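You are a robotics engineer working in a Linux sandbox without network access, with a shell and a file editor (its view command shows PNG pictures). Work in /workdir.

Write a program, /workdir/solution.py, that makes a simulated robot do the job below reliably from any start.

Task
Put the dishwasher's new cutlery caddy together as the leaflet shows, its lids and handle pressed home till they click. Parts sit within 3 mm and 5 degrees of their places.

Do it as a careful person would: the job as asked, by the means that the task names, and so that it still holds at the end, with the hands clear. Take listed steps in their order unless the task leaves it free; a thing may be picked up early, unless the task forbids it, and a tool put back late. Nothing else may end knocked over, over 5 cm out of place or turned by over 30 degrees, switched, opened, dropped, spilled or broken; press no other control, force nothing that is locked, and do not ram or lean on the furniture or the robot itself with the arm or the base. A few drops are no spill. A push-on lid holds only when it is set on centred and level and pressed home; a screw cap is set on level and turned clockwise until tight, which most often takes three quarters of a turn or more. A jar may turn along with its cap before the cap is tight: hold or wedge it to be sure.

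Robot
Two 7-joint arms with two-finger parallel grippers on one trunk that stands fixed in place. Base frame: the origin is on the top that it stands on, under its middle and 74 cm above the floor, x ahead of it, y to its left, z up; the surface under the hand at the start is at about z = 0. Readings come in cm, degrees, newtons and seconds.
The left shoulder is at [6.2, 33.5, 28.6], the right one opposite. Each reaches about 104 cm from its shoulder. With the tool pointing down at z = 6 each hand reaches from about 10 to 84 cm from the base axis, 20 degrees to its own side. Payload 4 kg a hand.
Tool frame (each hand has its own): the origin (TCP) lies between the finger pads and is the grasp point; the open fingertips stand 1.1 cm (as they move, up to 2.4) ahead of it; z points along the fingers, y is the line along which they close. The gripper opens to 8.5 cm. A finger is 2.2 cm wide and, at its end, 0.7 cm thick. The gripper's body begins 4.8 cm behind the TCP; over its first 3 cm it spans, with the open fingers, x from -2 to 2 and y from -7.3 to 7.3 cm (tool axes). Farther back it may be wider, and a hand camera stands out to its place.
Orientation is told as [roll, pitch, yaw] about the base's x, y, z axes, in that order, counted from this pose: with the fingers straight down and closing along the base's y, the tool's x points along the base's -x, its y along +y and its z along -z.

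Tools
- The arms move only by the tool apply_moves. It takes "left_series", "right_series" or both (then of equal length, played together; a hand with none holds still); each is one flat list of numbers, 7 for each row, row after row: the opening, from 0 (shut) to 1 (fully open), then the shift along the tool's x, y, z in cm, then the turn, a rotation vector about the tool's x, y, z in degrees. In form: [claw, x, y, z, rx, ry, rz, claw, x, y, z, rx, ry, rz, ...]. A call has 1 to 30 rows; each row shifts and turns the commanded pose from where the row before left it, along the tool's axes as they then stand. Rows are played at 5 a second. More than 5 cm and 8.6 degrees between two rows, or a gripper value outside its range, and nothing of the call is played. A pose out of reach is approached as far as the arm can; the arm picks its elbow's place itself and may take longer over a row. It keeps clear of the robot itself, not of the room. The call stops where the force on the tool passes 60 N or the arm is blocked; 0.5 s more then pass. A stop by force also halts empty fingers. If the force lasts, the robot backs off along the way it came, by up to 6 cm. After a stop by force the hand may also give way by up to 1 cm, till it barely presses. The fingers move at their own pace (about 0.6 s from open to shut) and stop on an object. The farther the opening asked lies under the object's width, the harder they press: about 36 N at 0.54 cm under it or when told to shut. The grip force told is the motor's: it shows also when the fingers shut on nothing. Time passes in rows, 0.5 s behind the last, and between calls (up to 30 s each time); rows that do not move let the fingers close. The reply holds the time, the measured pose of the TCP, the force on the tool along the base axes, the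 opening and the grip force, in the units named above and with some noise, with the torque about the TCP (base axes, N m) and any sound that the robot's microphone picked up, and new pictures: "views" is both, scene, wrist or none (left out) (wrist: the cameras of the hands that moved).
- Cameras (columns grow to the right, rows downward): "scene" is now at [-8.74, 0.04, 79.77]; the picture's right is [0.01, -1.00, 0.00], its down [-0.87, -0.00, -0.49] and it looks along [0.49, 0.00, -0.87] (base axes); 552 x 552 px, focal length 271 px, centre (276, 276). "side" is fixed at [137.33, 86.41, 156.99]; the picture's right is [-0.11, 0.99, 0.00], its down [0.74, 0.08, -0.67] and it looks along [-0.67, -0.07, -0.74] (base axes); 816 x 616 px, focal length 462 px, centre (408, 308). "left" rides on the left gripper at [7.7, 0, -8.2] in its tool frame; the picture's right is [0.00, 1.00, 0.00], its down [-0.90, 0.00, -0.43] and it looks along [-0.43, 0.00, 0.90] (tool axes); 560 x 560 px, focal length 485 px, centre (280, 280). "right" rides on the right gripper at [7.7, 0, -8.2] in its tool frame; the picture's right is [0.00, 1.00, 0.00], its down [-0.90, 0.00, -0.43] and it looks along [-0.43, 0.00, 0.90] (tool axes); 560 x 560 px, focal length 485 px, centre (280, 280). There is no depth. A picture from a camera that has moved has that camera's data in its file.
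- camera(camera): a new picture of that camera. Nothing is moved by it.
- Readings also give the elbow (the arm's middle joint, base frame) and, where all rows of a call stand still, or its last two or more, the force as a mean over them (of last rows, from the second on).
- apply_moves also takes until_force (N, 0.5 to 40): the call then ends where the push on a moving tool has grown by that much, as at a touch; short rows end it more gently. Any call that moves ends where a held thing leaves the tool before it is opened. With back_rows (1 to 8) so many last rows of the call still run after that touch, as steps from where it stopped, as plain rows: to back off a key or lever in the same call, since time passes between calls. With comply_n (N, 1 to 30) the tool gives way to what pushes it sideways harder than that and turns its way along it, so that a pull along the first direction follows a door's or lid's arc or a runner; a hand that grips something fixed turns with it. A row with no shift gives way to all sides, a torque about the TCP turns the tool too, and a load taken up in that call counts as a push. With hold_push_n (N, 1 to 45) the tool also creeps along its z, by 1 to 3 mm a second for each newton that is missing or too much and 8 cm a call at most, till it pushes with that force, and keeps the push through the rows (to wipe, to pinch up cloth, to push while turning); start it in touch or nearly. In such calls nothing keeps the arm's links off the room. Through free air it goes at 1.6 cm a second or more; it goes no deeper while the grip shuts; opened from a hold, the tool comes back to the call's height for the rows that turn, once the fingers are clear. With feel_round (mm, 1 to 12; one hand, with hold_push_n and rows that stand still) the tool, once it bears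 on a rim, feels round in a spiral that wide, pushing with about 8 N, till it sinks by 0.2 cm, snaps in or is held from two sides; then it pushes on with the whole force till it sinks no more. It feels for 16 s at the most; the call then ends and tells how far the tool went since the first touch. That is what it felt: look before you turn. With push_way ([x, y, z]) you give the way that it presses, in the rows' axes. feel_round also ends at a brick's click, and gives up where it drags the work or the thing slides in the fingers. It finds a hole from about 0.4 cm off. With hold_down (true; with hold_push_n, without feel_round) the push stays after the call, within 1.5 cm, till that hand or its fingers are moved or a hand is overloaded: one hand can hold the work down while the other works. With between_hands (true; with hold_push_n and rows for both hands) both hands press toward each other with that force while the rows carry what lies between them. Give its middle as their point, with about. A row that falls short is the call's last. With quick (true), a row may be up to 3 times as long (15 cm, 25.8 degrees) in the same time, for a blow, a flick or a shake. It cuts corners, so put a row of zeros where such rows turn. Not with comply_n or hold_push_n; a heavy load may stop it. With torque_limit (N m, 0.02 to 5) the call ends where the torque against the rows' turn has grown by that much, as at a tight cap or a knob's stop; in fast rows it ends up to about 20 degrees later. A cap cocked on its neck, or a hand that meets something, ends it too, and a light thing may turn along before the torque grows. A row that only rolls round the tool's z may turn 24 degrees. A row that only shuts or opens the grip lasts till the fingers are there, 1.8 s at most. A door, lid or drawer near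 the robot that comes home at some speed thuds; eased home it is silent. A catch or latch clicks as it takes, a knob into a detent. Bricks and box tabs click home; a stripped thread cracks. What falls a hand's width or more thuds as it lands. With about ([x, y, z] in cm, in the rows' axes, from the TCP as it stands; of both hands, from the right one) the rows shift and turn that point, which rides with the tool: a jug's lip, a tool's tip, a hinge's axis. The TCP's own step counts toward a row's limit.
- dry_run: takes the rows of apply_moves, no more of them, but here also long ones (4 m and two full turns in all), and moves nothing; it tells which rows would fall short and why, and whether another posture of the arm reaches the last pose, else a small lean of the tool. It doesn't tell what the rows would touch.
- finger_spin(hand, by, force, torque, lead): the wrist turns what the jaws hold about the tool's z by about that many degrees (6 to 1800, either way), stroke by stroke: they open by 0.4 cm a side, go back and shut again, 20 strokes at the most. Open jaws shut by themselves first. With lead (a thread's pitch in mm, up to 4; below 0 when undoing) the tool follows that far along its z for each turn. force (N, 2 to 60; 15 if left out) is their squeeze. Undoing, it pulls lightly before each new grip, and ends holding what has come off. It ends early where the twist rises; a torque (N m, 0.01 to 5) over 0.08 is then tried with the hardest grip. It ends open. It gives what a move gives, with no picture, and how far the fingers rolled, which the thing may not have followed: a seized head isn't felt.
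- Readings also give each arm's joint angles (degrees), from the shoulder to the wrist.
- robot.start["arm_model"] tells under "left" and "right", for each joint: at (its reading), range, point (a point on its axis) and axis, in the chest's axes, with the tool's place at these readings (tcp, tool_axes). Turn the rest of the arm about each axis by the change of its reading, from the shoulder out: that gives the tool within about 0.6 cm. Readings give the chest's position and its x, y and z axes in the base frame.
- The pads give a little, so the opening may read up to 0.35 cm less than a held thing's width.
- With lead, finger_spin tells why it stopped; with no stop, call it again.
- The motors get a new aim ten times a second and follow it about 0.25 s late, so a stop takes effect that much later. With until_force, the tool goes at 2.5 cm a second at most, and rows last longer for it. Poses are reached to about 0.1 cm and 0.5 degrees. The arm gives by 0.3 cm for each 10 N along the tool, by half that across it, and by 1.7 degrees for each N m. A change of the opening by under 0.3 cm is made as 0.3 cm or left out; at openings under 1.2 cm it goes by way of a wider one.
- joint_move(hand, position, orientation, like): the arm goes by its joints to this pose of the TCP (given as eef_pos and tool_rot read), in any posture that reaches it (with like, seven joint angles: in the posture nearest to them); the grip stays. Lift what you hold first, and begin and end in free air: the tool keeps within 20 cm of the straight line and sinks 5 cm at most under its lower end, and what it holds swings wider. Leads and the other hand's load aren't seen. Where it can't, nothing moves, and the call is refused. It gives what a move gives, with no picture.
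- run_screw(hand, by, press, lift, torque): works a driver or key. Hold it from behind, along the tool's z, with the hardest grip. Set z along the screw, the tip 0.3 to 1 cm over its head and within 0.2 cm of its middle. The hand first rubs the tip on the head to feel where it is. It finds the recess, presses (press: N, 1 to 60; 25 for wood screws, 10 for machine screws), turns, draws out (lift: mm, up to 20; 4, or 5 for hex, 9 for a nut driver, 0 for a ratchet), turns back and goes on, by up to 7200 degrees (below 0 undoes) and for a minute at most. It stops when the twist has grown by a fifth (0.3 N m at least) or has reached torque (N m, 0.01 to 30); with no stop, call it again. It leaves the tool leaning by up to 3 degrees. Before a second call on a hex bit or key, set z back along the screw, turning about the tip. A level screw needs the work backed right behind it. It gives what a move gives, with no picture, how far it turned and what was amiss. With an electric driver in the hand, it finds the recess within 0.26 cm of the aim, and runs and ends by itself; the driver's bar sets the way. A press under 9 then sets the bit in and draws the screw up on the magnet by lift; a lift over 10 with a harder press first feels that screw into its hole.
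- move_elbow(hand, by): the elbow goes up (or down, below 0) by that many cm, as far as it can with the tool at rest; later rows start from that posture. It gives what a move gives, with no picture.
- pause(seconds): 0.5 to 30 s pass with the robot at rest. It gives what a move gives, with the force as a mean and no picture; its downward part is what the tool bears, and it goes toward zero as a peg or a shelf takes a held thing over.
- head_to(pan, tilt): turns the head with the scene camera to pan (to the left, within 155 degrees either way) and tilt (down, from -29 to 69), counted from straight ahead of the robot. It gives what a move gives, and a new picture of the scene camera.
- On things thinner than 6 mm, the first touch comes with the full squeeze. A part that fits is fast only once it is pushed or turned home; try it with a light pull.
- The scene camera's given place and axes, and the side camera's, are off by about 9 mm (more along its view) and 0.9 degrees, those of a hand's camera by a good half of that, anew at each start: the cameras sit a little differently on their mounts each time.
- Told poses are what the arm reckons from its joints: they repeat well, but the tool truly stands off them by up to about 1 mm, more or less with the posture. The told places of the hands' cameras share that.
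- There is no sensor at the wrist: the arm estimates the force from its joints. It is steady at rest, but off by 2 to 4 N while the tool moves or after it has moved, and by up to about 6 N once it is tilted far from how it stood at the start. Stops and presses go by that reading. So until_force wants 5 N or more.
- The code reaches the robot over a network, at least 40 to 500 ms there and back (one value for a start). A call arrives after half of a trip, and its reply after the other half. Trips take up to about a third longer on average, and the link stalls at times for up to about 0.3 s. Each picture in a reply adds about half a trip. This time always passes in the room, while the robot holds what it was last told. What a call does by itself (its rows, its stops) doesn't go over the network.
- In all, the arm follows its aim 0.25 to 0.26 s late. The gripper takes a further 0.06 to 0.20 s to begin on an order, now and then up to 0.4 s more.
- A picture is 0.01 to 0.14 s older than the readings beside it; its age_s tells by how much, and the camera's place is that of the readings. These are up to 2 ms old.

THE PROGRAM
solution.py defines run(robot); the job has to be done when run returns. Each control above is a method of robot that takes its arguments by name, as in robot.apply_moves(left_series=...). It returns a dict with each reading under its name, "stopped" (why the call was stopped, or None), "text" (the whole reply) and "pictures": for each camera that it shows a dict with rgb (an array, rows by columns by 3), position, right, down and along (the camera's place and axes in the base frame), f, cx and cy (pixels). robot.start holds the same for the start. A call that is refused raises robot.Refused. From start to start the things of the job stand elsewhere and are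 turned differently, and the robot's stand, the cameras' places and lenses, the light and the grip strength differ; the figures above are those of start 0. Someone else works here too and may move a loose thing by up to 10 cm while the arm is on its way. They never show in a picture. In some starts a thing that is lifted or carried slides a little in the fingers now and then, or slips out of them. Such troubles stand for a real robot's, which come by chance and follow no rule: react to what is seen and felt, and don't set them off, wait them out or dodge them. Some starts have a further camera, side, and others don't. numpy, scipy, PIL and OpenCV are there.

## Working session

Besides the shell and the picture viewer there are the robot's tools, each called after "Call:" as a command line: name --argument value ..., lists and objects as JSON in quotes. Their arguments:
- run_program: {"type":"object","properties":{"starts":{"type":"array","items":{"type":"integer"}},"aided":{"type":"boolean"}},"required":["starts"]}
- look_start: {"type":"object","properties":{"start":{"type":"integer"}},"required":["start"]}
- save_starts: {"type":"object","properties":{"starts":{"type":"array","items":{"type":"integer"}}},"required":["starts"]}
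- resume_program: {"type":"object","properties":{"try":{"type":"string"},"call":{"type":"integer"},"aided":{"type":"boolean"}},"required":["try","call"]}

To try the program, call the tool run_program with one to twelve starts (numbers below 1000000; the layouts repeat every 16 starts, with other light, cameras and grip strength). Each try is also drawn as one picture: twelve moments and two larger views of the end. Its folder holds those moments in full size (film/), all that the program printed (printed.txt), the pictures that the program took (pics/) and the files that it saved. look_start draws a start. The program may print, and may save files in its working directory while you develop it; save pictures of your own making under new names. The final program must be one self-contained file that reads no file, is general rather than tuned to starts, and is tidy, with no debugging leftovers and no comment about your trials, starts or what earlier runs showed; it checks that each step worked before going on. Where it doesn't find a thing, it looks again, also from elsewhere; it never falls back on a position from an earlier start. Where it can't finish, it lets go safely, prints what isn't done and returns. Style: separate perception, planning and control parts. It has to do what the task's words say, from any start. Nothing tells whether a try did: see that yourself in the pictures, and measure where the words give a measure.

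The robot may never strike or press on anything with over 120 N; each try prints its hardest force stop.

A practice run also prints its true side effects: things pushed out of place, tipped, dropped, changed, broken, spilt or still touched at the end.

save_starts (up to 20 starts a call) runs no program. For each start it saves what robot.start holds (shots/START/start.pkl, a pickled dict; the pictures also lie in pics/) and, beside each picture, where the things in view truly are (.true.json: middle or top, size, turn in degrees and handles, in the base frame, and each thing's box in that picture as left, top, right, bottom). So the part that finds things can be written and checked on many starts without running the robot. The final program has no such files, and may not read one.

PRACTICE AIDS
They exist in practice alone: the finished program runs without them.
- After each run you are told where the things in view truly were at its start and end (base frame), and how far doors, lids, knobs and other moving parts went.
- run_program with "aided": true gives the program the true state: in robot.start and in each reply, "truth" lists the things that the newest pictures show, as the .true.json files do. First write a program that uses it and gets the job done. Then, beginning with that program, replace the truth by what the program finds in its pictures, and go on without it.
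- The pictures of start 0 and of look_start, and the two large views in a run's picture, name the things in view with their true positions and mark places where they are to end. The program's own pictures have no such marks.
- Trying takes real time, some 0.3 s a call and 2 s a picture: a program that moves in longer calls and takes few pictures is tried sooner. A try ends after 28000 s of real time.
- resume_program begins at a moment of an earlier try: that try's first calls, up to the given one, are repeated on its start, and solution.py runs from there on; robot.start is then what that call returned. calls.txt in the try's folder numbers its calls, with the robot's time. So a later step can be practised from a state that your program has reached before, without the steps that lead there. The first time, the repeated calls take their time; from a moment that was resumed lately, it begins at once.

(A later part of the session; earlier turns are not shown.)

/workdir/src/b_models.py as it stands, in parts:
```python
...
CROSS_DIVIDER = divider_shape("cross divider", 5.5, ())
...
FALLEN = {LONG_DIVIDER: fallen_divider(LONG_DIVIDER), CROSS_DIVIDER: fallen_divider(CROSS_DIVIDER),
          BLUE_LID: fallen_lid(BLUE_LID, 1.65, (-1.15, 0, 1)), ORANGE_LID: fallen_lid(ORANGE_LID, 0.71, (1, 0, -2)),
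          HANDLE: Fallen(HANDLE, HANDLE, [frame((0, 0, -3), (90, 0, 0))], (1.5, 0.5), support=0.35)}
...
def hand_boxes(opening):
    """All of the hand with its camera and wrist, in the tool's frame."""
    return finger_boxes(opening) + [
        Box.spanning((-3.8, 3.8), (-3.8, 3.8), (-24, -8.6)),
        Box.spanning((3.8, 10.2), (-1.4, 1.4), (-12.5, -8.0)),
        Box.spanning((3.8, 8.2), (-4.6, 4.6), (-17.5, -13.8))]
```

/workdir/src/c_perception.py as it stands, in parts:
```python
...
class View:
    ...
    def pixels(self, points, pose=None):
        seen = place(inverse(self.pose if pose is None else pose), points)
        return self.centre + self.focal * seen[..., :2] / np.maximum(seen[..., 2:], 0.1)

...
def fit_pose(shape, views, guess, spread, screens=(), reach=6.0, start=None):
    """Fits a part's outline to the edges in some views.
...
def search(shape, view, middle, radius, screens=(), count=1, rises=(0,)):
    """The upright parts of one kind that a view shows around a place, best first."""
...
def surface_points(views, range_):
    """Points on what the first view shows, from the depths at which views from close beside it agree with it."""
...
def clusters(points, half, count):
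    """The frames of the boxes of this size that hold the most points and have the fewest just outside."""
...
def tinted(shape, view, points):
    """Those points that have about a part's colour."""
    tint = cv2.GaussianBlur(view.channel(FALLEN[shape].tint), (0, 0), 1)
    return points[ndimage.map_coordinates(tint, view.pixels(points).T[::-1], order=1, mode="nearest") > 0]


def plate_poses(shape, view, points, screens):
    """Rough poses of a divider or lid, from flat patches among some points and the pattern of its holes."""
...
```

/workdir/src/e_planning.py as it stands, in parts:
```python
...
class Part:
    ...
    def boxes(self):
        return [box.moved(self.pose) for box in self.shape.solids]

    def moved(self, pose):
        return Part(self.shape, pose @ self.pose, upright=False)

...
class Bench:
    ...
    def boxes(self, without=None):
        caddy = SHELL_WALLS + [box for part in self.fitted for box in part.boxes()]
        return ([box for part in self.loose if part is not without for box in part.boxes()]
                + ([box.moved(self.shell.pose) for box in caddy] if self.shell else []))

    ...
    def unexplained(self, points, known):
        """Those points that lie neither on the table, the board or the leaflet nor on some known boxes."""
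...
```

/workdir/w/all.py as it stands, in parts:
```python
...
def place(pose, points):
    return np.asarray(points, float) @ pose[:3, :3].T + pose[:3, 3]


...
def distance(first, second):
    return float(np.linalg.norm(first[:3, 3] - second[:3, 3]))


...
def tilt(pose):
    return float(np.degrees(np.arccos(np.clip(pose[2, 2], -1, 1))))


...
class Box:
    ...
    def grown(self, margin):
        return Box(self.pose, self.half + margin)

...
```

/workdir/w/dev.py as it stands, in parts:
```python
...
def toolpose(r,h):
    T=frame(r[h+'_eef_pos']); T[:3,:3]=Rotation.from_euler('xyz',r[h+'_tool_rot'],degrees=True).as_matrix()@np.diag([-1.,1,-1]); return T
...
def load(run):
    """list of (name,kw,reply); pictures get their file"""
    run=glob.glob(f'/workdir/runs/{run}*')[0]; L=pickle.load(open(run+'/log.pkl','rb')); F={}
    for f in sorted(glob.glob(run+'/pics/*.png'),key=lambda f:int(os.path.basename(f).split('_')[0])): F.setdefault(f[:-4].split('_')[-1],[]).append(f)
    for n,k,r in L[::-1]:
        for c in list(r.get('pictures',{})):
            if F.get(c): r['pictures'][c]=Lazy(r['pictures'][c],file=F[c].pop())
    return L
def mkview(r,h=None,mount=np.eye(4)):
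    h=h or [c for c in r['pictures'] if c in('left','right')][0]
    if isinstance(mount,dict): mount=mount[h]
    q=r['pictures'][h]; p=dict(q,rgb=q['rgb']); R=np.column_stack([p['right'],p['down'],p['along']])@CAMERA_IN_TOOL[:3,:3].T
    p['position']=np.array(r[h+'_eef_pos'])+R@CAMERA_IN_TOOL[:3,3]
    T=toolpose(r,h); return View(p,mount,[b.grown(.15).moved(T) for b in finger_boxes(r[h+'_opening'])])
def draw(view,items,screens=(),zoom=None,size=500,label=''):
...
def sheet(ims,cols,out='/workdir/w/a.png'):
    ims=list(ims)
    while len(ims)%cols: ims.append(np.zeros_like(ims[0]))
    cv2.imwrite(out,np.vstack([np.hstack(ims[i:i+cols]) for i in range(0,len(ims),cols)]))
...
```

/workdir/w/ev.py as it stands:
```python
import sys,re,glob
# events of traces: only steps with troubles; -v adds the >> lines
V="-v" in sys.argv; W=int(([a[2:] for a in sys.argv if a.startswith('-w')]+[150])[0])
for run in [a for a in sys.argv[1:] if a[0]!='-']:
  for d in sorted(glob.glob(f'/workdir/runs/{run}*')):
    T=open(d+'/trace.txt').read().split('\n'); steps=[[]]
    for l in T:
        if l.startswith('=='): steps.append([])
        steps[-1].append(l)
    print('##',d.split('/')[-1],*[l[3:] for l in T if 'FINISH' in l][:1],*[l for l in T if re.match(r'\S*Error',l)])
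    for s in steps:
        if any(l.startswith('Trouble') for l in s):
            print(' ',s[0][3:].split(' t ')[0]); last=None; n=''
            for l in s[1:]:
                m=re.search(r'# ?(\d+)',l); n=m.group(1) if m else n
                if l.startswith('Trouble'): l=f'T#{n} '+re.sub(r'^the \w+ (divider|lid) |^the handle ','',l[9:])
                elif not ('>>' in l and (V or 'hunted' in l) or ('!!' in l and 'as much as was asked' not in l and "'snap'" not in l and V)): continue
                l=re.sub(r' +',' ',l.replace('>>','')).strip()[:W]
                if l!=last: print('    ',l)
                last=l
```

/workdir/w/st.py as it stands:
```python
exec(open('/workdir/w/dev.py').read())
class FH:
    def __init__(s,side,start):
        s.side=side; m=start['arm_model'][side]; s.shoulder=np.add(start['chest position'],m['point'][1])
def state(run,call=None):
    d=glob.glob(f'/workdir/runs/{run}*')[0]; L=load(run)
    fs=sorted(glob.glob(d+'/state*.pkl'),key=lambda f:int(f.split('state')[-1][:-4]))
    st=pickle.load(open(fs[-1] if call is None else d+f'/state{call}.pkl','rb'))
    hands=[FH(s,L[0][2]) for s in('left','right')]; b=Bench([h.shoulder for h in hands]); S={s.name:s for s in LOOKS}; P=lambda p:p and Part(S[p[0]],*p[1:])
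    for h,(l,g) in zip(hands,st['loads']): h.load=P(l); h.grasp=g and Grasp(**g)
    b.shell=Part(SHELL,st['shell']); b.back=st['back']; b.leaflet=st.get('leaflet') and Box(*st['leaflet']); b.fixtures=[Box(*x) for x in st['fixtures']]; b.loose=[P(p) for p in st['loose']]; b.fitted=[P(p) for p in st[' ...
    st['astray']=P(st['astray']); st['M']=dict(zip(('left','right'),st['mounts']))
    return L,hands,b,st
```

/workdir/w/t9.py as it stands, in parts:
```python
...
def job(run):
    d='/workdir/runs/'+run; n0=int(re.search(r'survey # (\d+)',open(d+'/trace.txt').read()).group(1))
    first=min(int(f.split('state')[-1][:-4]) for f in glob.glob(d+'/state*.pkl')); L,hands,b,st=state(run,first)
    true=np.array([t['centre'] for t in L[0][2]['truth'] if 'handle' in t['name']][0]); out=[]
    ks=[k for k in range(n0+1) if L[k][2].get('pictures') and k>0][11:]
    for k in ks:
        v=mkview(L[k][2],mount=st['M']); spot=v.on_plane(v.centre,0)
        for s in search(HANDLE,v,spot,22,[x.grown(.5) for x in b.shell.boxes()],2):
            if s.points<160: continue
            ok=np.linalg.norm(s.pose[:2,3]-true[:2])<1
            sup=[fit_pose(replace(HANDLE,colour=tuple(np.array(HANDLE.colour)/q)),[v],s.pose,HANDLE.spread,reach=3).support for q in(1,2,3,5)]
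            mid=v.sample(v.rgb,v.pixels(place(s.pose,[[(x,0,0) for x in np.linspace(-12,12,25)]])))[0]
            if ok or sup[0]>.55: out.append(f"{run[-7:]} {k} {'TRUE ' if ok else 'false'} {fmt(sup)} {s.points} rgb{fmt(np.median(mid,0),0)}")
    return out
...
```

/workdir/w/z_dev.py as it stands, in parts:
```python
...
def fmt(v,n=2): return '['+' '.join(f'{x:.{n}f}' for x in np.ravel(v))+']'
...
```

Call:
run_program --starts '[0,15,3,5]' --aided true

```text
start 0: the program ran to its end; ended at 688 s after 435 calls; force stops 0; side effects: none; picture: runs/024_start0/film.png
truly, at the start (base frame, cm): long divider middle [37.8, -28.0, 5.3], turned -90.0 degrees; cross divider middle [26.5, -28.8, 5.3], turned -90.0 degrees; cross divider middle [26.5, -19.3, 5.3], turned -90.0 degrees; cross divider middle [26.5, -37.8, 5.3], turned -90.0 degrees; blue grid lid middle [31.2, 39.0, 2.0], turned -116.0 degrees; blue grid lid middle [22.2, 38.3, 2.0], turned 87.0 degrees; blue grid lid middle [41.0, 34.5, 2.0], turned -90.0 degrees; blue grid lid middle [35.3, 25.0, 2.0], turned 65.0 degrees; orange grid lid middle [20.4, 9.7, 2.0], turned -73.0 degrees; orange grid lid middle [22.3, -10.5, 2.0], turned 41.0 degrees; caddy handle middle [45.0, -26.0, 5.9], turned -90.0 degrees; caddy leaflet middle [59.5, 0.0, 13.3], turned -90.0 degrees; cutlery caddy shell middle [36.0, 0.0, 5.6], turned -90.0 degrees; brown parts board middle [33.5, 0.0, 1.5], turned -90.0 degrees
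truly, at the end (base frame, cm): long divider middle [36.0, 0.0, 5.7], turned -90.0 degrees; cross divider middle [38.9, -25.4, 5.3], turned 90.0 degrees; cross divider middle [36.0, 0.0, 5.7], turned -90.0 degrees; cross divider middle [26.5, -37.8, 5.3], turned -90.0 degrees; blue grid lid middle [31.2, 39.0, 2.0], turned -116.0 degrees; blue grid lid middle [22.2, 38.3, 2.0], turned 87.0 degrees; blue grid lid middle [41.0, 34.5, 2.0], turned -90.0 degrees; blue grid lid middle [35.3, 25.0, 2.0], turned 65.0 degrees; orange grid lid middle [20.4, 9.7, 2.0], turned -73.0 degrees; orange grid lid middle [22.3, -10.5, 2.0], turned 41.0 degrees; caddy handle middle [45.1, -26.0, 5.9], turned -90.0 degrees; teal t-shirt middle [31.1, -56.7, 3.2], its own corners (two of the hem, then the upper outer ends) [[31.5, -64.6, 0.1], [30.7, -57.4, 0.1], [40.9, -51.8, 0.1], [23.4, -62.2, 0.1]], the middle of its top edge [33.3, -48.3, 0.5], 21% lying open
calls 435 real 1002 cpu 99

start 15: the program ran to its end; ended at 849 s after 373 calls; force stops 0; side effects: none; picture: runs/024_start15/film.png
truly, at the start (base frame, cm): long divider middle [37.8, -28.0, 5.3], turned -90.0 degrees; cross divider middle [26.5, -28.8, 5.3], turned -90.0 degrees; cross divider middle [26.5, -19.3, 5.3], turned -90.0 degrees; cross divider middle [26.5, -37.8, 5.3], turned -90.0 degrees; blue grid lid middle [29.8, 36.7, 2.0], turned -81.0 degrees; blue grid lid middle [16.8, 41.8, 1.6], turned 121.0 degrees; blue grid lid middle [40.5, 35.6, 2.0], turned -135.0 degrees; blue grid lid middle [35.6, 22.9, 2.0], turned 39.0 degrees; orange grid lid middle [24.2, 4.4, 2.0], turned 2.0 degrees; orange grid lid middle [14.1, -14.2, 1.2], turned -72.0 degrees; caddy handle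 middle [45.0, -26.0, 5.9], turned -90.0 degrees; caddy leaflet middle [59.9, -1.3, 13.3], turned -91.0 degrees; cutlery caddy shell middle [36.0, 0.0, 5.6], turned -90.0 degrees; brown parts board middle [33.5, 0.0, 1.5], turned -90.0 degrees
truly, at the end (base frame, cm): long divider middle [36.0, -0.1, 5.7], turned -90.0 degrees; cross divider middle [26.5, -28.8, 5.3], turned -90.0 degrees; cross divider middle [25.2, 15.7, 1.0], turned 89.0 degrees; cross divider middle [26.5, -37.8, 5.3], turned -90.0 degrees; blue grid lid middle [29.8, 36.7, 2.0], turned -81.0 degrees; blue grid lid middle [16.8, 41.8, 1.6], turned 121.0 degrees; blue grid lid middle [40.5, 35.6, 2.0], turned -135.0 degrees; blue grid lid middle [35.6, 22.9, 2.0], turned 39.0 degrees; orange grid lid middle [24.2, 4.4, 2.0], turned 2.0 degrees; orange grid lid middle [14.1, -14.2, 1.2], turned -72.0 degrees; caddy handle middle [45.0, -26.0, 5.9], turned -90.0 degrees; teal t-shirt middle [31.1, -56.7, 3.2], its own corners (two of the hem, then the upper outer ends) [[31.5, -64.6, 0.1], [30.7, -57.4, 0.1], [40.9, -51.8, 0.1], [23.4, -62.2, 0.1]], the middle of its top edge [33.3, -48.3, 0.5], 21% lying open
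calls 373 real 1301 cpu 202

start 3: the program ran to its end; ended at 1714 s after 1270 calls; force stops 0; side effects: cb cross1 on the floor; picture: runs/024_start3/film.png
truly, at the start (base frame, cm): long divider middle [37.8, -38.0, 5.3], turned -90.0 degrees; cross divider middle [26.5, -38.8, 5.3], turned -90.0 degrees; cross divider middle [26.5, -29.3, 5.3], turned -90.0 degrees; cross divider middle [26.5, -47.8, 5.3], turned -90.0 degrees; blue grid lid middle [32.7, 27.1, 2.0], turned -17.0 degrees; blue grid lid middle [17.1, 30.7, 1.6], turned -5.0 degrees; blue grid lid middle [42.3, 28.8, 2.0], turned 29.0 degrees; blue grid lid middle [35.4, 15.2, 2.0], turned -175.0 degrees; orange grid lid middle [20.7, -4.8, 2.0], turned 143.0 degrees; orange grid lid middle [17.6, -22.4, 1.7], turned 116.0 degrees; caddy handle middle [45.0, -36.0, 5.9], turned -90.0 degrees; caddy leaflet middle [59.5, -10.0, 13.3], turned -90.0 degrees; cutlery caddy shell middle [36.0, -10.0, 5.6], turned -90.0 degrees; brown parts board middle [33.5, -10.0, 1.5], turned -90.0 degrees
truly, at the end (base frame, cm): long divider middle [36.0, -10.0, 5.7], turned 90.0 degrees; cross divider middle [36.0, -4.1, 5.7], turned -90.0 degrees; cross divider middle [2.7, 70.7, -73.8], turned -83.0 degrees; cross divider middle [36.0, -15.9, 5.7], turned -90.0 degrees; blue grid lid middle [38.9, -7.1, 10.9], turned -90.0 degrees; blue grid lid middle [13.0, 24.3, 1.2], turned 7.0 degrees; blue grid lid middle [33.0, -12.9, 10.9], turned 90.0 degrees; blue grid lid middle [38.8, -13.0, 10.9], turned -90.0 degrees; orange grid lid middle [20.7, -4.8, 2.0], turned 143.0 degrees; orange grid lid middle [17.6, -22.4, 1.7], turned 116.0 degrees; caddy handle middle [45.0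, -36.0, 5.9], turned -90.0 degrees
calls 1270 real 2117 cpu 325

start 5: the program ran to its end; ended at 812 s after 418 calls; force stops 0; side effects: none; picture: runs/024_start5/film.png
truly, at the start (base frame, cm): long divider middle [37.8, -23.0, 5.3], turned -90.0 degrees; cross divider middle [26.5, -23.8, 5.3], turned -90.0 degrees; cross divider middle [26.5, -14.3, 5.3], turned -90.0 degrees; cross divider middle [26.5, -32.8, 5.3], turned -90.0 degrees; blue grid lid middle [38.6, 47.2, 1.7], turned 93.0 degrees; blue grid lid middle [26.1, 46.4, 1.9], turned 22.0 degrees; blue grid lid middle [41.0, 39.5, 2.0], turned -90.0 degrees; blue grid lid middle [41.0, 29.0, 2.0], turned -90.0 degrees; orange grid lid middle [22.1, 10.4, 2.0], turned -18.0 degrees; orange grid lid middle [13.1, -11.2, 1.2], turned 111.0 degrees; caddy handle middle [45.0, -21.0, 5.9], turned -90.0 degrees; caddy leaflet middle [59.5, 5.0, 13.3], turned -90.0 degrees; cutlery caddy shell middle [36.0, 5.0, 5.6], turned -90.0 degrees; brown parts board middle [33.5, 5.0, 1.5], turned -90.0 degrees
truly, at the end (base frame, cm): long divider middle [36.1, 5.0, 5.7], turned -90.0 degrees; cross divider middle [36.0, 7.4, 10.5], turned -87.0 degrees; cross divider middle [36.1, 5.0, 5.7], turned -90.0 degrees; cross divider middle [33.8, -24.3, 2.4], turned 173.0 degrees; blue grid lid middle [38.6, 47.2, 1.7], turned 92.0 degrees; blue grid lid middle [26.1, 46.4, 1.9], turned 22.0 degrees; blue grid lid middle [41.0, 39.5, 2.0], turned -90.0 degrees; blue grid lid middle [41.0, 29.0, 2.0], turned -90.0 degrees; orange grid lid middle [22.1, 10.4, 2.0], turned -18.0 degrees; orange grid lid middle [13.1, -11.2, 1.2], turned 111.0 degrees; caddy handle middle [45.0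, -21.0, 5.9], turned -90.0 degrees; teal t-shirt middle [31.1, -51.7, 3.2], its own corners (two of the hem, then the upper outer ends) [[31.5, -59.6, 0.1], [30.7, -52.4, 0.1], [40.9, -46.8, 0.1], [23.4, -57.2, 0.1]], the middle of its top edge [33.3, -43.3, 0.5], 21% lying open
calls 418 real 1223 cpu 125
```

```bash
cd /workdir; python3 w/ev.py 024 -w150 | cut -c1-170 | awk '/^##/{n=0} n++<32'
```

```text
## 024_start0 FINISH 2 of 11
  cross divider [0.00 5.90 -0.05] # 81
     T#89 slipped out of the fingers
     hunted # 115 fallen mid[33.67 -15.54 4.90] h-0 t26 | true [33.7, -15.5, 4.9] yaw -90.0 tilt 26
     T#130 has moved
     hunted # 154 fallen mid[33.67 -15.55 4.90] h-0 t26 | true [33.7, -15.5, 4.9] yaw -90.0 tilt 26
     T#178 the left hand has no room to look round
     T#203 the left hand has no room to look round
     T#229 the left hand has no room to look round
     T#255 the left hand has no room to look round
     T#281 the left hand has no room to look round
     T#309 the left arm did not get to its goal (out of reach)
     T#322 the left hand has no room to look round
     T#348 the left hand has no room to look round
     T#374 the left hand has no room to look round
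     T#403 the left hand has no room to look round
## 024_start15 FINISH 1 of 11
  cross divider [0.00 0.00 -0.05] # 63
     T#70 slipped out of the fingers
     hunted # 98 fallen mid[35.73 3.07 10.59] h4 t91 | true [35.7, 3.1, 10.5] yaw 0.0 tilt 90
     T#115 has moved
     hunted # 141 fallen mid[35.71 3.07 10.58] h4 t91 | true [35.7, 3.1, 10.5] yaw 0.0 tilt 90
     T#180 is not where it seemed to be
     T#201 is not where it seemed to be
     T#221 is not where it seemed to be
     T#241 is not where it seemed to be
     T#261 is not where it seemed to be
     T#281 is not where it seemed to be
     T#302 is not where it seemed to be
     T#322 is not where it seemed to be
     T#342 is not where it seemed to be
     T#362 is not where it seemed to be
## 024_start3 FINISH 7 of 11
  cross divider [0.00 0.00 -0.05] # 63
     T#70 slipped out of the fingers
     T#257 was not found
     T#448 was not found
     T#472 is not where it seemed to be
     T#631 was not found
  blue lid [2.90 -2.95 0.30] # 687
     T#697 slipped out of the fingers
     hunted # 705 upright mid[36.69 13.09 1.80] h-77 t1 | true [36.5, 13.0, 2.0] yaw -167.0 tilt 0
  blue lid [-2.90 2.95 0.30] # 771
     T#782 has moved
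     T#784 the right hand has no free way to its goal
     T#825 the right hand has no free way to its goal
     T#866 the right hand has no free way to its goal
     T#907 the right hand has no free way to its goal
     T#948 the right hand has no free way to its goal
     T#989 the right hand has no free way to its goal
     T#1030 the right hand has no free way to its goal
     T#1071 the right hand has no free way to its goal
     T#1112 the right hand has no free way to its goal
     T#1153 the right hand has no free way to its goal
     T#1194 the right hand has no free way to its goal
  FINISH 7 of 11
     T#1235 the right arm did not get to its goal (out of reach)
  FINISH 7 of 11
     T#1238 the right arm did not get to its goal (out of reach)
  FINISH 7 of 11
     T#1241 the right arm did not get to its goal (out of reach)
  FINISH 7 of 11
     T#1244 the right arm did not get to its goal (out of reach)
  FINISH 7 of 11
## 024_start5 FINISH 2 of 11
  cross divider [0.00 5.90 -0.05] # 87
     T#95 slipped out of the fingers
     hunted # 123 fallen mid[35.96 7.39 10.54] h1 t90 | true [36.0, 7.3, 10.5] yaw -41.0 tilt 90
     T#200 does not go in
     T#219 is not where it seemed to be
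     T#240 is not where it seemed to be
     T#261 is not where it seemed to be
     T#282 is not where it seemed to be
     T#303 is not where it seemed to be
     T#324 is not where it seemed to be
     T#345 is not where it seemed to be
     T#366 is not where it seemed to be
     T#387 is not where it seemed to be
     T#407 is not where it seemed to be
```

```bash
cd /workdir; cat > w/seg.sh <<'E'
#!/bin/sh
# seg.sh RUN FROM TO [width]: trace lines between two call numbers, compact
python3 - "$@" <<'P'
import sys,re,glob
run,a,b=sys.argv[1],int(sys.argv[2]),int(sys.argv[3]); W=int(sys.argv[4]) if len(sys.argv)>4 else 170; n=0
for l in open(glob.glob(f'/workdir/runs/{run}*')[0]+'/trace.txt'):
    m=re.search(r'(?:# ?|!! )(\d+)',l); n=int(m.group(1)) if m else n
    if a<=n<=b:
        l=re.sub(r' +',' ',l.strip()); l=re.sub(r't=\S+ ','',l); l=l.replace('-0.00','0').replace('0.00','0').replace('cross divider','cross').replace('long divider','long').replace(', ',' ').replace('; the commanded pose is now the measured one','')
        print(l[:W])
P
E
chmod +x w/seg.sh; w/seg.sh 024_start0 116 180; echo; w/seg.sh 024_start15 99 182
```

```text
>> #126 locate[study] of 2012 0.72/1932 mid[33.65 -15.51 4.86] h-0 t26 | true [33.7 -15.5 4.9] yaw -90.0 tilt 26
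>> #128 take right grasp[-5.4 0.0 -1.4] z[0.4 0.0 -0.9] w0.4 d2.6 sk0 at[28 -14 8] dir[0.4 -0.4 -0.8]
#129 fit[take] cross 0.60/875 d[0 -0.08 0 0.32 0.03 -0.06] at[33.67 -13.59 9.00]
#129 fit[take] cross 0.25/231 d[-0.01 -0.01 0 -0.01 0 0] at[33.66 -13.61 9.00]
#130 opening(2.2) r [26.32 -12.06 11.88] rot[27.6 19.8 -170.2] F[0.2 -0.2 -1.9] o=2.24
Trouble: the cross has moved
-- review # 131
#132 lift(9.1) r [24.16 -9.67 26.01] rot[27.5 19.7 -170.1] F[1.3 1.6 -0.9] o=2.24
#134 refine shell 0.91/376 at[36.00 -0.06 10.28] h-0.1 t0.0
#134 fit[seated] cross 0.38/118 d[0 -0.02 -0.02 0.09 0.02 -0.11] at[36.01 5.82 10.22]
>> #144 locate[hunt] of 718 0.67/560 mid[33.70 -15.56 5.19] h-0 t26 | true [33.7 -15.5 4.9] yaw -90.0 tilt 26
>> #154 locate[study] of 1984 0.69/1912 mid[33.67 -15.55 4.90] h-0 t26 | true [33.7 -15.5 4.9] yaw -90.0 tilt 26
>> hunted # 154 fallen mid[33.67 -15.55 4.90] h-0 t26 | true [33.7 -15.5 4.9] yaw -90.0 tilt 26
-- work # 154
>> #165 locate[study] of 1998 0.74/1916 mid[33.63 -15.50 4.86] h-0 t26 | true [33.7 -15.5 4.9] yaw -90.0 tilt 26
>> #168 take right grasp[-5.4 0.0 -1.4] z[0.4 0.0 -0.9] w0.4 d2.6 sk0 at[28 -14 8] dir[0.4 -0.4 -0.8]
#169 fit[take] cross 0.61/956 d[0 -0.06 0.02 -0.14 -0.09 -0.22] at[33.66 -13.55 9.00]
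#169 fit[take] cross 0.40/312 d[0 0 0 0 0 0.01] at[33.66 -13.56 8.99]
#173 centre err[-0.04 -0.03] rot[0.1 0.0 0.0] r [26.87 -12.75 10.58] rot[-28.0 -20.0 9.9] F[1.6 0.4 -2.1] o=2.21
#174 push([1.36 -1.46 -3.00],8) free r [28.21 -14.24 7.60] rot[-28.0 -20.0 9.9] F[-0.3 1.4 -1.3] o=2.21
#177 opening(0.0) r [28.22 -14.25 7.69] rot[-28.0 -20.0 9.9] F[-0.9 0.6 -1.3] o=0.41
>> #177 taken o=0.41 mid[33.64 -15.55 4.91] h-0 t26 | true [33.7 -15.6 4.9] yaw -90.0 tilt 26
#178 push([0 0 5.00],20) free r [28.17 -14.14 12.69] rot[-28.0 -20.0 9.9] F[1.1 0.8 -2.8] o=0.41 | true [33.7 -15.5 9.9] yaw -90.0 tilt 26 rel [-3.95 0.05 4.96]
Trouble: the left hand has no room to look round

>> #111 locate[study] of 1350 0.83/1227 mid[35.77 3.11 10.68] h4 t90 | true [35.7 3.1 10.5] yaw 0.0 tilt 90
>> #113 take right grasp[2.2 0.0 -10.1] z[0.0 0.0 1.0] w0.4 d1.4 sk-44 at[38 -2 12] dir[-0.1 0.7 -0.7]
#114 fit[take] cross 0.63/924 d[0 -0.12 -0.02 1.41 0.10 0.03] at[35.44 7.63 10.83]
#114 fit[take] cross 0.38/269 d[0.06 0.04 0 0.01 -0.01 0] at[35.50 7.63 10.79]
#115 opening(3.7) r [38.38 -4.43 14.24] rot[-46.1 0.0 -175.8] F[0.5 -0.1 1.8] o=3.72
Trouble: the cross has moved
-- review # 116
#117 lift(6.9) r [38.73 -9.59 26.02] rot[-47.4 0.2 -176.0] F[-1.1 0.3 1.1] o=3.72
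#119 refine shell 0.91/408 at[35.97 0 10.27] h0.1 t0.0
#119 fit[seated] cross 0.35/118 d[0.09 -0.09 0 -0.28 -0.01 1.07] at[36.07 -0.09 10.22]
>> #131 locate[hunt] of 1501 0.92/1417 mid[35.73 3.05 10.48] h4 t90 | true [35.7 3.1 10.5] yaw 0.0 tilt 90
>> #141 locate[study] of 1731 0.76/1658 mid[35.71 3.07 10.58] h4 t91 | true [35.7 3.1 10.5] yaw 0.0 tilt 90
>> hunted # 141 fallen mid[35.71 3.07 10.58] h4 t91 | true [35.7 3.1 10.5] yaw 0.0 tilt 90
-- work # 141
>> #154 locate[study] of 1644 0.85/1624 mid[35.75 3.09 10.61] h4 t90 | true [35.7 3.1 10.5] yaw 0.0 tilt 90
>> #156 take right grasp[2.2 0.0 -10.1] z[0.0 0.0 1.0] w0.4 d1.4 sk-44 at[38 -2 12] dir[-0.1 0.7 -0.7]
#157 fit[take] cross 0.76/923 d[-0.03 0.11 -0.03 -0.23 -0.15 -0.28] at[35.39 7.59 10.54]
#157 fit[take] cross 0.60/272 d[0.03 0.01 0.02 -0.01 0 0] at[35.42 7.62 10.52]
#159 centre err[-0.02 0.03] rot[-0.2 -0.2 -0.2] r [38.42 -3.36 13.06] rot[-46.0 -0.3 -175.5] F[-0.3 -0.5 1.0] o=3.67
#160 push([-0.14 1.73 -1.66],8) free r [38.32 -1.66 11.35] rot[-46.0 -0.3 -175.5] F[0.4 -1.1 0.6] o=3.67
!! 166 337.3 stopped in row 1 (right hand): the held thing left the tool {}
#167 opening(0.0) r [38.43 -1.78 12.03] rot[-47.5 -0.2 -175.7] F[-0.5 -0.2 6.5] o=1.2
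>> #167 taken o=1.2 mid[35.73 3.06 10.52] h4 t90 | true [35.5 3.0 10.7] yaw 60.0 tilt 92
#168 push([0 0 5.00],20) free r [38.37 -1.72 16.79] rot[-46.7 -0.1 -175.8] F[0.2 0.7 1.1] o=0.45 | true [35.5 2.3 13.1] yaw 94.0 tilt 129 rel [-2.56 -0.21 5.60]
>> #180 locate[study] of 1079 none
Trouble: the cross is not where it seemed to be
-- review # 180
```

```bash
cd /workdir; export OMP_NUM_THREADS=1 OPENBLAS_NUM_THREADS=1; cat > w/pv.py <<'E'
# pv.py RUN k1 k2 ... : the pictures of these calls
exec(open('/workdir/w/st.py').read())
L=load(sys.argv[1]); ims=[]; S=int(os.environ.get('S',300))
for k in map(int,sys.argv[2:]):
    while not L[k][2].get('pictures'): k-=1
    ims.append(draw(mkview(L[k][2]),[],size=S,label=str(k)))
sheet(ims,min(4,len(ims)))
E
python3 - <<'E'
exec(open('/workdir/w/st.py').read())
ims=[]
L,hands,b,st=state('024_start0',131); p=st['astray']; scr=[x.grown(.1) for x in b.boxes(without=None) if distance(x.pose,p.boxes()[0].pose)>.5]
ims.append(draw(mkview(L[129][2],mount=st['M']),[(FALLEN[p.shape].model,p.pose)],scr,size=430,zoom='all'))
for k in range(178,204):
    if L[k][0]=='dry_run' or 1: print(k,L[k][0],[a for a in L[k][1] if 'series' in a],[ (a,str(v)[:100]) for a,v in L[k][2].items() if 'short' in a or a=='refused'],L[k][2].get('left_eef_pos'),L[k][2].get('right_eef_pos')) if k>186 else 0
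L,hands,b,st=state('024_start15',116); p=st['astray']; scr=[x.grown(.1) for x in b.boxes(without=None) if distance(x.pose,p.boxes()[0].pose)>.5]
ims.append(draw(mkview(L[114][2],mount=st['M']),[(FALLEN[p.shape].model,p.pose)],scr,size=430,zoom='all'))
ims.append(draw(mkview(L[180][2],mount=st['M']),[],size=430,zoom='all'))
sheet(ims,3)
E
```

```text
187 dry_run ['left_series'] [] None None
188 apply_moves ['left_series'] [] [32.88, -13.2, 36.31] [42.19, -22.84, 26.56]
189 apply_moves ['left_series'] [] [29.24, -14.11, 36.34] [42.19, -22.84, 26.56]
190 dry_run ['left_series'] [('left hand would fall short', 'row 2 (row 2: the arm would meet the other arm; short by 0.8 cm and 0.0 degrees; no clear posture re')] None None
191 dry_run ['left_series'] [('left hand would fall short', 'row 2 (row 2: the arm would meet the other arm; short by 0.8 cm and 0.0 degrees; no clear posture re')] None None
192 dry_run ['left_series'] [('left hand would fall short', 'row 2 (row 2: the arm would meet the other arm; short by 0.8 cm and 0.0 degrees; no clear posture re')] None None
193 dry_run ['left_series'] [('left hand would fall short', 'row 2 (row 2: the arm would meet the other arm; short by 0.8 cm and 0.0 degrees; no clear posture re')] None None
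194 dry_run ['left_series'] [] None None
195 apply_moves ['left_series'] [] [31.73, -14.28, 37.61] [42.2, -22.84, 26.56]
196 dry_run ['left_series'] [] None None
197 apply_moves ['left_series'] [] [31.21, -12.15, 36.81] [42.19, -22.85, 26.54]
198 apply_moves ['right_series'] [] [31.21, -12.16, 36.81] [42.19, -22.85, 26.54]
199 apply_moves ['left_series'] [] [31.21, -12.16, 36.81] [42.19, -22.85, 26.54]
200 dry_run ['right_series'] [] None None
201 apply_moves ['right_series'] [] [31.21, -12.16, 36.81] [44.0, -38.51, 30.05]
202 dry_run ['left_series'] [] None None
203 apply_moves ['left_series'] [] [33.01, -1.57, 30.49] [44.0, -38.5, 30.06]
```

View /workdir/w/a.png

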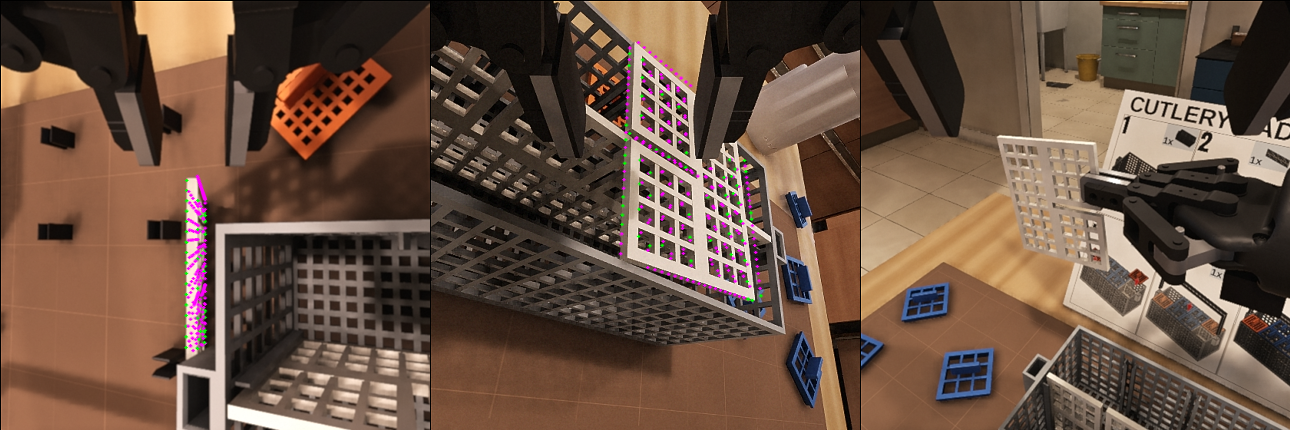

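```bash
cd /workdir; export OMP_NUM_THREADS=1 OPENBLAS_NUM_THREADS=1; w/seg.sh 024_start5 124 221 | grep -v "push(\[0 0 -0\.\|centre err"; cat >> w/st.py <<'E'
def sightcase(run,last,shape,range_,statecall,n=5):
    """the stereo set that ends at this call"""
    L,hands,b,st=state(run,statecall); ks=[k for k in range(last+1) if L[k][2].get('pictures')][-n:]
    V=[mkview(L[k][2],mount=st['M']) for k in ks]; h=[c for c in L[ks[0]][2]['pictures']][0]; o='left' if h=='right' else 'right'
    T=toolpose(L[ks[0]][2],o); scr=[x.grown(.1) for x in b.boxes()]+[x.grown(.15).moved(T) for x in hand_boxes(L[ks[0]][2][o+'_opening'])]
    P0=surface_points(V,range_); return V,P0,tinted(shape,V[0],b.unexplained(P0,scr)),scr,T,hands,b,L
E
python3 - <<'E'
exec(open('/workdir/w/st.py').read())
ims=[]
for run,k,sc in (('024_start15',180,180),('024_start5',219,219)):
    V,P0,P,scr,T,hands,b,L=sightcase(run,k,CROSS_DIVIDER,30,sc); h=[h for h in hands if h.load][0]; g=T@h.load.pose
    print(len(P0),len(P),[t for t in L[k][2]['truth'] if 'cross' in t['name'] and t['centre'][2]>12],fmt(mid:=place(g,(0,0,-4.55))))
    im=draw(V[0],[(FALLEN[CROSS_DIVIDER].model,g)],scr,size=430,zoom='all')
    for q in V[0].pixels(P): cv2.circle(im,tuple((430-q*430/560).astype(int)),0,(0,0,255),-1)
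    ims.append(im)
    for pl,own in clusters(P,np.array([7,7,.25]),4): print('  ',len(own),fmt(pl[:3,3],1),fmt(pl[:3,2]))
    for s in plate_poses(CROSS_DIVIDER,V[0],P,scr): r=fit_pose(FALLEN[CROSS_DIVIDER].model,V,s,(1,1,1,8,8,8),scr,4); print('  fit %.2f'%r.support,r.points,fmt(place(r.pose,(0,0,-4.55))),tilt(r.pose))
sheet(ims,2)
E
```

```text
#127 refine cross 0.97/118 at[26.54 -32.71 9.90] h0.1 t1.8
#127 take right grasp[0.2 0.0 -0.8] z[-0.2 -0.0 -1.0] w0.4 d3.4 sk0.0 FINAL at[27 -33 9] dir[-0.2 -0.0 -1.0]
#128 fit[take] cross 0.94/236 d[0.01 -0.02 0.02 -0.03 0.03 -0.03] at[26.55 -32.72 9.92]
#128 fit[take] cross 0.98/118 d[0 0 0.01 0 0 0] at[26.56 -32.72 9.93]
#130 push([0 0 -4.40],8) free r [26.81 -32.80 9.12] rot[0.1 -12.0 -179.8] F[-1.1 -0.7 3.6] o=2.21
#132 opening(0.0) r [26.70 -32.87 9.12] rot[0.6 -11.9 180.0] F[-1.1 -4.2 1.0] o=0.39
#133 lift(4.0) r [26.66 -32.71 13.14] rot[0.1 -11.9 -179.8] F[0.7 -0.2 -0.7] o=0.39 | true [26.5 -32.7 9.4] yaw -90.0 tilt 0 rel [0.61 -0.02 3.69]
#135 fit[hover] shell 0.84/234 d[0.08 -0.04 -0.06 0.01 -0.01 0.04] at[36.14 5.00 10.40]
#135 hover r [36.19 10.89 21.79] rot[0.1 -11.9 -179.8] F[-0.6 -1.9 1.6] o=0.39 | true [36.0 10.9 18.0] yaw -90.0 tilt 0 rel [0.60 -0.02 3.75]
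grip [-0.31 0 -0.76 0 11.90 0] [48.2 40.1 -3.9 66.2 -6.8 81.4 -49.6] goal [36.27 10.90 9.54]
#137 push([0 0 -2.30],6) free r [36.24 10.84 19.48] rot[0.1 -11.9 -179.8] F[-0.9 -0.5 1.6] o=0.39 | true [36.0 10.8 15.7] yaw -90.0 tilt 0 rel [0.54 0.03 3.75]
#140 push([0 0 -6.11],6) HIT r [36.33 10.96 19.02] rot[0.1 -12.0 -179.8] F[-0.7 -0.4 3.1] o=0.39 | true [36.1 11.0 15.2] yaw -90.0 tilt 0 rel [0.57 -0.05 3.78]
#143 push([0 0 -5.93],6) HIT r [36.24 10.98 19.04] rot[0.1 -11.9 -179.8] F[0.2 -0.5 2.1] o=0.39 | true [36.0 11.0 15.2] yaw -90.0 tilt 0 rel [0.56 -0.03 3.81]
#146 push([0 0 -5.95],6) HIT r [36.52 11.01 19.01] rot[0.1 -11.9 -179.8] F[0.4 -1.6 2.4] o=0.39 | true [36.3 11.0 15.2] yaw -90.0 tilt 0 rel [0.57 0 3.77]
#149 push([0 0 -5.92],6) HIT r [36.14 11.04 19.03] rot[0.1 -12.0 -179.8] F[0.6 -1.5 2.0] o=0.39 | true [35.9 11.0 15.2] yaw -90.0 tilt 0 rel [0.56 0.03 3.80]
#152 push([0 0 -5.94],6) HIT r [36.59 11.00 19.04] rot[-0.5 -11.6 -179.6] F[-1.1 -0.6 1.6] o=0.39 | true [36.4 11.0 15.2] yaw -90.0 tilt 0 rel [0.59 0.03 3.80]
#155 push([0 0 -5.95],6) HIT r [35.99 11.00 19.01] rot[0.1 -12.0 -179.8] F[0.0 -1.0 0.5] o=0.39 | true [35.8 11.0 15.2] yaw -90.0 tilt 0 rel [0.61 -0.01 3.77]
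#158 push([0 0 -5.92],6) HIT r [36.39 10.84 19.00] rot[0.1 -12.0 -179.8] F[-0.8 -0.2 1.5] o=0.39 | true [36.2 10.8 15.2] yaw -90.0 tilt 0 rel [0.60 0.03 3.76]
#161 push([0 0 -5.91],6) HIT r [36.35 11.15 19.01] rot[0.1 -12.0 -179.8] F[-0.4 -0.3 2.1] o=0.39 | true [36.1 11.1 15.2] yaw -90.0 tilt 0 rel [0.55 0.04 3.78]
#164 push([0 0 -5.92],6) HIT r [36.71 11.02 19.06] rot[0.0 -11.6 179.8] F[-0.1 -0.7 2.8] o=0.39 | true [36.5 11.0 15.2] yaw -90.0 tilt 0 rel [0.57 0.02 3.82]
#167 push([0 0 -5.97],6) HIT r [36.27 10.87 19.00] rot[-0.4 -12.0 -179.7] F[0.1 -0.6 1.1] o=0.39 | true [36.1 10.9 15.2] yaw -90.0 tilt 0 rel [0.62 0 3.75]
#170 push([0 0 -5.91],6) HIT r [36.25 11.13 19.01] rot[0.1 -12.0 -179.8] F[1.0 -1.3 1.0] o=0.39 | true [36.0 11.1 15.2] yaw -90.0 tilt 0 rel [0.55 0.02 3.78]
#173 push([0 0 -5.92],6) HIT r [36.51 10.87 19.02] rot[0.1 -12.0 -179.8] F[-0.1 -0.4 2.5] o=0.39 | true [36.3 10.9 15.2] yaw -90.0 tilt 0 rel [0.59 -0.04 3.78]
#176 push([0 0 -5.93],6) HIT r [36.48 11.13 19.04] rot[0.0 -11.5 -179.7] F[-1.4 -1.7 1.1] o=0.39 | true [36.3 11.1 15.2] yaw -90.0 tilt 0 rel [0.59 0.03 3.80]
#179 push([0 0 -5.95],6) HIT r [36.14 10.86 18.99] rot[0.2 -12.0 -179.8] F[0.1 -1.6 2.4] o=0.39 | true [35.9 10.9 15.2] yaw -90.0 tilt 0 rel [0.55 -0.05 3.76]
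#182 push([0 0 -5.90],6) HIT r [36.12 11.12 18.99] rot[0.1 -12.0 -179.8] F[-1.0 -1.5 2.2] o=0.39 | true [35.9 11.1 15.2] yaw -90.0 tilt 0 rel [0.57 0.01 3.75]
#185 push([0 0 -5.90],6) HIT r [36.56 10.85 19.00] rot[-0.4 -12.0 179.9] F[-1.0 -0.6 1.6] o=0.39 | true [36.3 10.9 15.2] yaw -90.0 tilt 1 rel [0.54 -0.02 3.77]
#188 push([0 0 -5.91],6) HIT r [36.66 11.10 18.99] rot[0.1 -11.9 -179.7] F[-0.9 -0.3 -0.4] o=0.39 | true [36.4 11.1 15.2] yaw -90.0 tilt 0 rel [0.53 -0.01 3.76]
#191 push([0 0 -5.90],6) HIT r [35.95 10.94 19.00] rot[0.1 -11.9 -179.7] F[0.0 0.0 2.9] o=0.39 | true [35.7 10.9 15.2] yaw -90.0 tilt 0 rel [0.54 0.03 3.77]
#194 push([0 0 -5.91],6) HIT r [36.00 11.13 19.00] rot[0.1 -11.9 -179.7] F[-1.2 -1.2 1.9] o=0.39 | true [35.8 11.1 15.2] yaw -90.0 tilt 0 rel [0.59 0.02 3.76]
#197 push([0 0 -5.91],6) HIT r [36.81 10.87 18.98] rot[0.1 -11.9 179.9] F[1.5 -1.2 1.2] o=0.39 | true [36.6 10.9 15.2] yaw -90.0 tilt 0 rel [0.57 -0.04 3.74]
#200 push([0 0 -5.89],6) HIT r [36.67 11.08 18.99] rot[-0.4 -11.9 -179.5] F[-0.1 -1.7 1.3] o=0.39 | true [36.5 11.1 15.2] yaw -90.0 tilt 1 rel [0.62 0 3.74]
Trouble: the cross does not go in
-- review # 200
#201 lift(7.0) r [36.66 11.05 26.00] rot[-0.4 -11.9 -179.5] F[-0.6 -0.7 0.1] o=0.39 | true [36.4 11.1 22.2] yaw -90.0 tilt 1 rel [0.53 -0.03 3.77]
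#205 refine shell 0.89/410 at[35.98 5.10 10.31] h-0.2 t0.0
>> #219 locate[study] of 699 none
Trouble: the cross is not where it seemed to be
-- review # 219
4831 1079 [{'name': 'cross divider', 'centre': [42.0, 14.4, 23.5], 'size': [0.4, 11.0, 9.1], 'yaw': 180.0, 'tilt': 99, 'foot_top_z': [17.4, 29.6]}] [42.03 14.31 23.83]
   509 [41.9 14.4 23.3] [1.00 0.00 0.00]
   118 [51.3 -2.2 5.3] [0.70 0.44 -0.56]
   200 [34.5 21.7 3.2] [0.70 0.44 -0.56]
   55 [57.3 12.5 24.5] [0.70 0.44 -0.56]
  fit 0.47 1513 [41.96 14.57 23.46] 98.78205693462083
  fit 0.44 1528 [42.00 14.57 23.44] 81.11080656853352
  fit 0.13 1640 [41.71 18.36 20.80] 100.46686402253543
  fit 0.16 1640 [41.93 18.64 20.59] 80.59519051537335
  fit 0.16 907 [36.10 19.40 0.34] 133.83916268058687
  fit 0.13 982 [35.84 18.99 1.14] 37.238622925095186
2358 699 [{'name': 'cross divider', 'centre': [42.4, -18.0, 28.3], 'size': [0.4, 11.0, 9.1], 'yaw': -90.0, 'tilt': 12, 'foot_top_z': [22.8, 33.9]}] [42.49 -18.05 28.39]
   602 [45.6 -17.9 27.3] [0.02 -1.00 0.00]
   28 [36.5 -17.9 31.3] [0.12 0.92 0.36]
   36 [37.9 -18.0 26.7] [-0.44 -0.90 0.03]
  fit 0.37 1408 [42.51 -18.09 28.36] 13.325560447524449
  fit 0.33 1365 [42.54 -17.98 28.42] 167.0211408835815
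  fit 0.22 1493 [36.77 -18.23 26.97] 14.464118227033024
  fit 0.21 1484 [36.75 -18.43 26.84] 166.29606596978806
```

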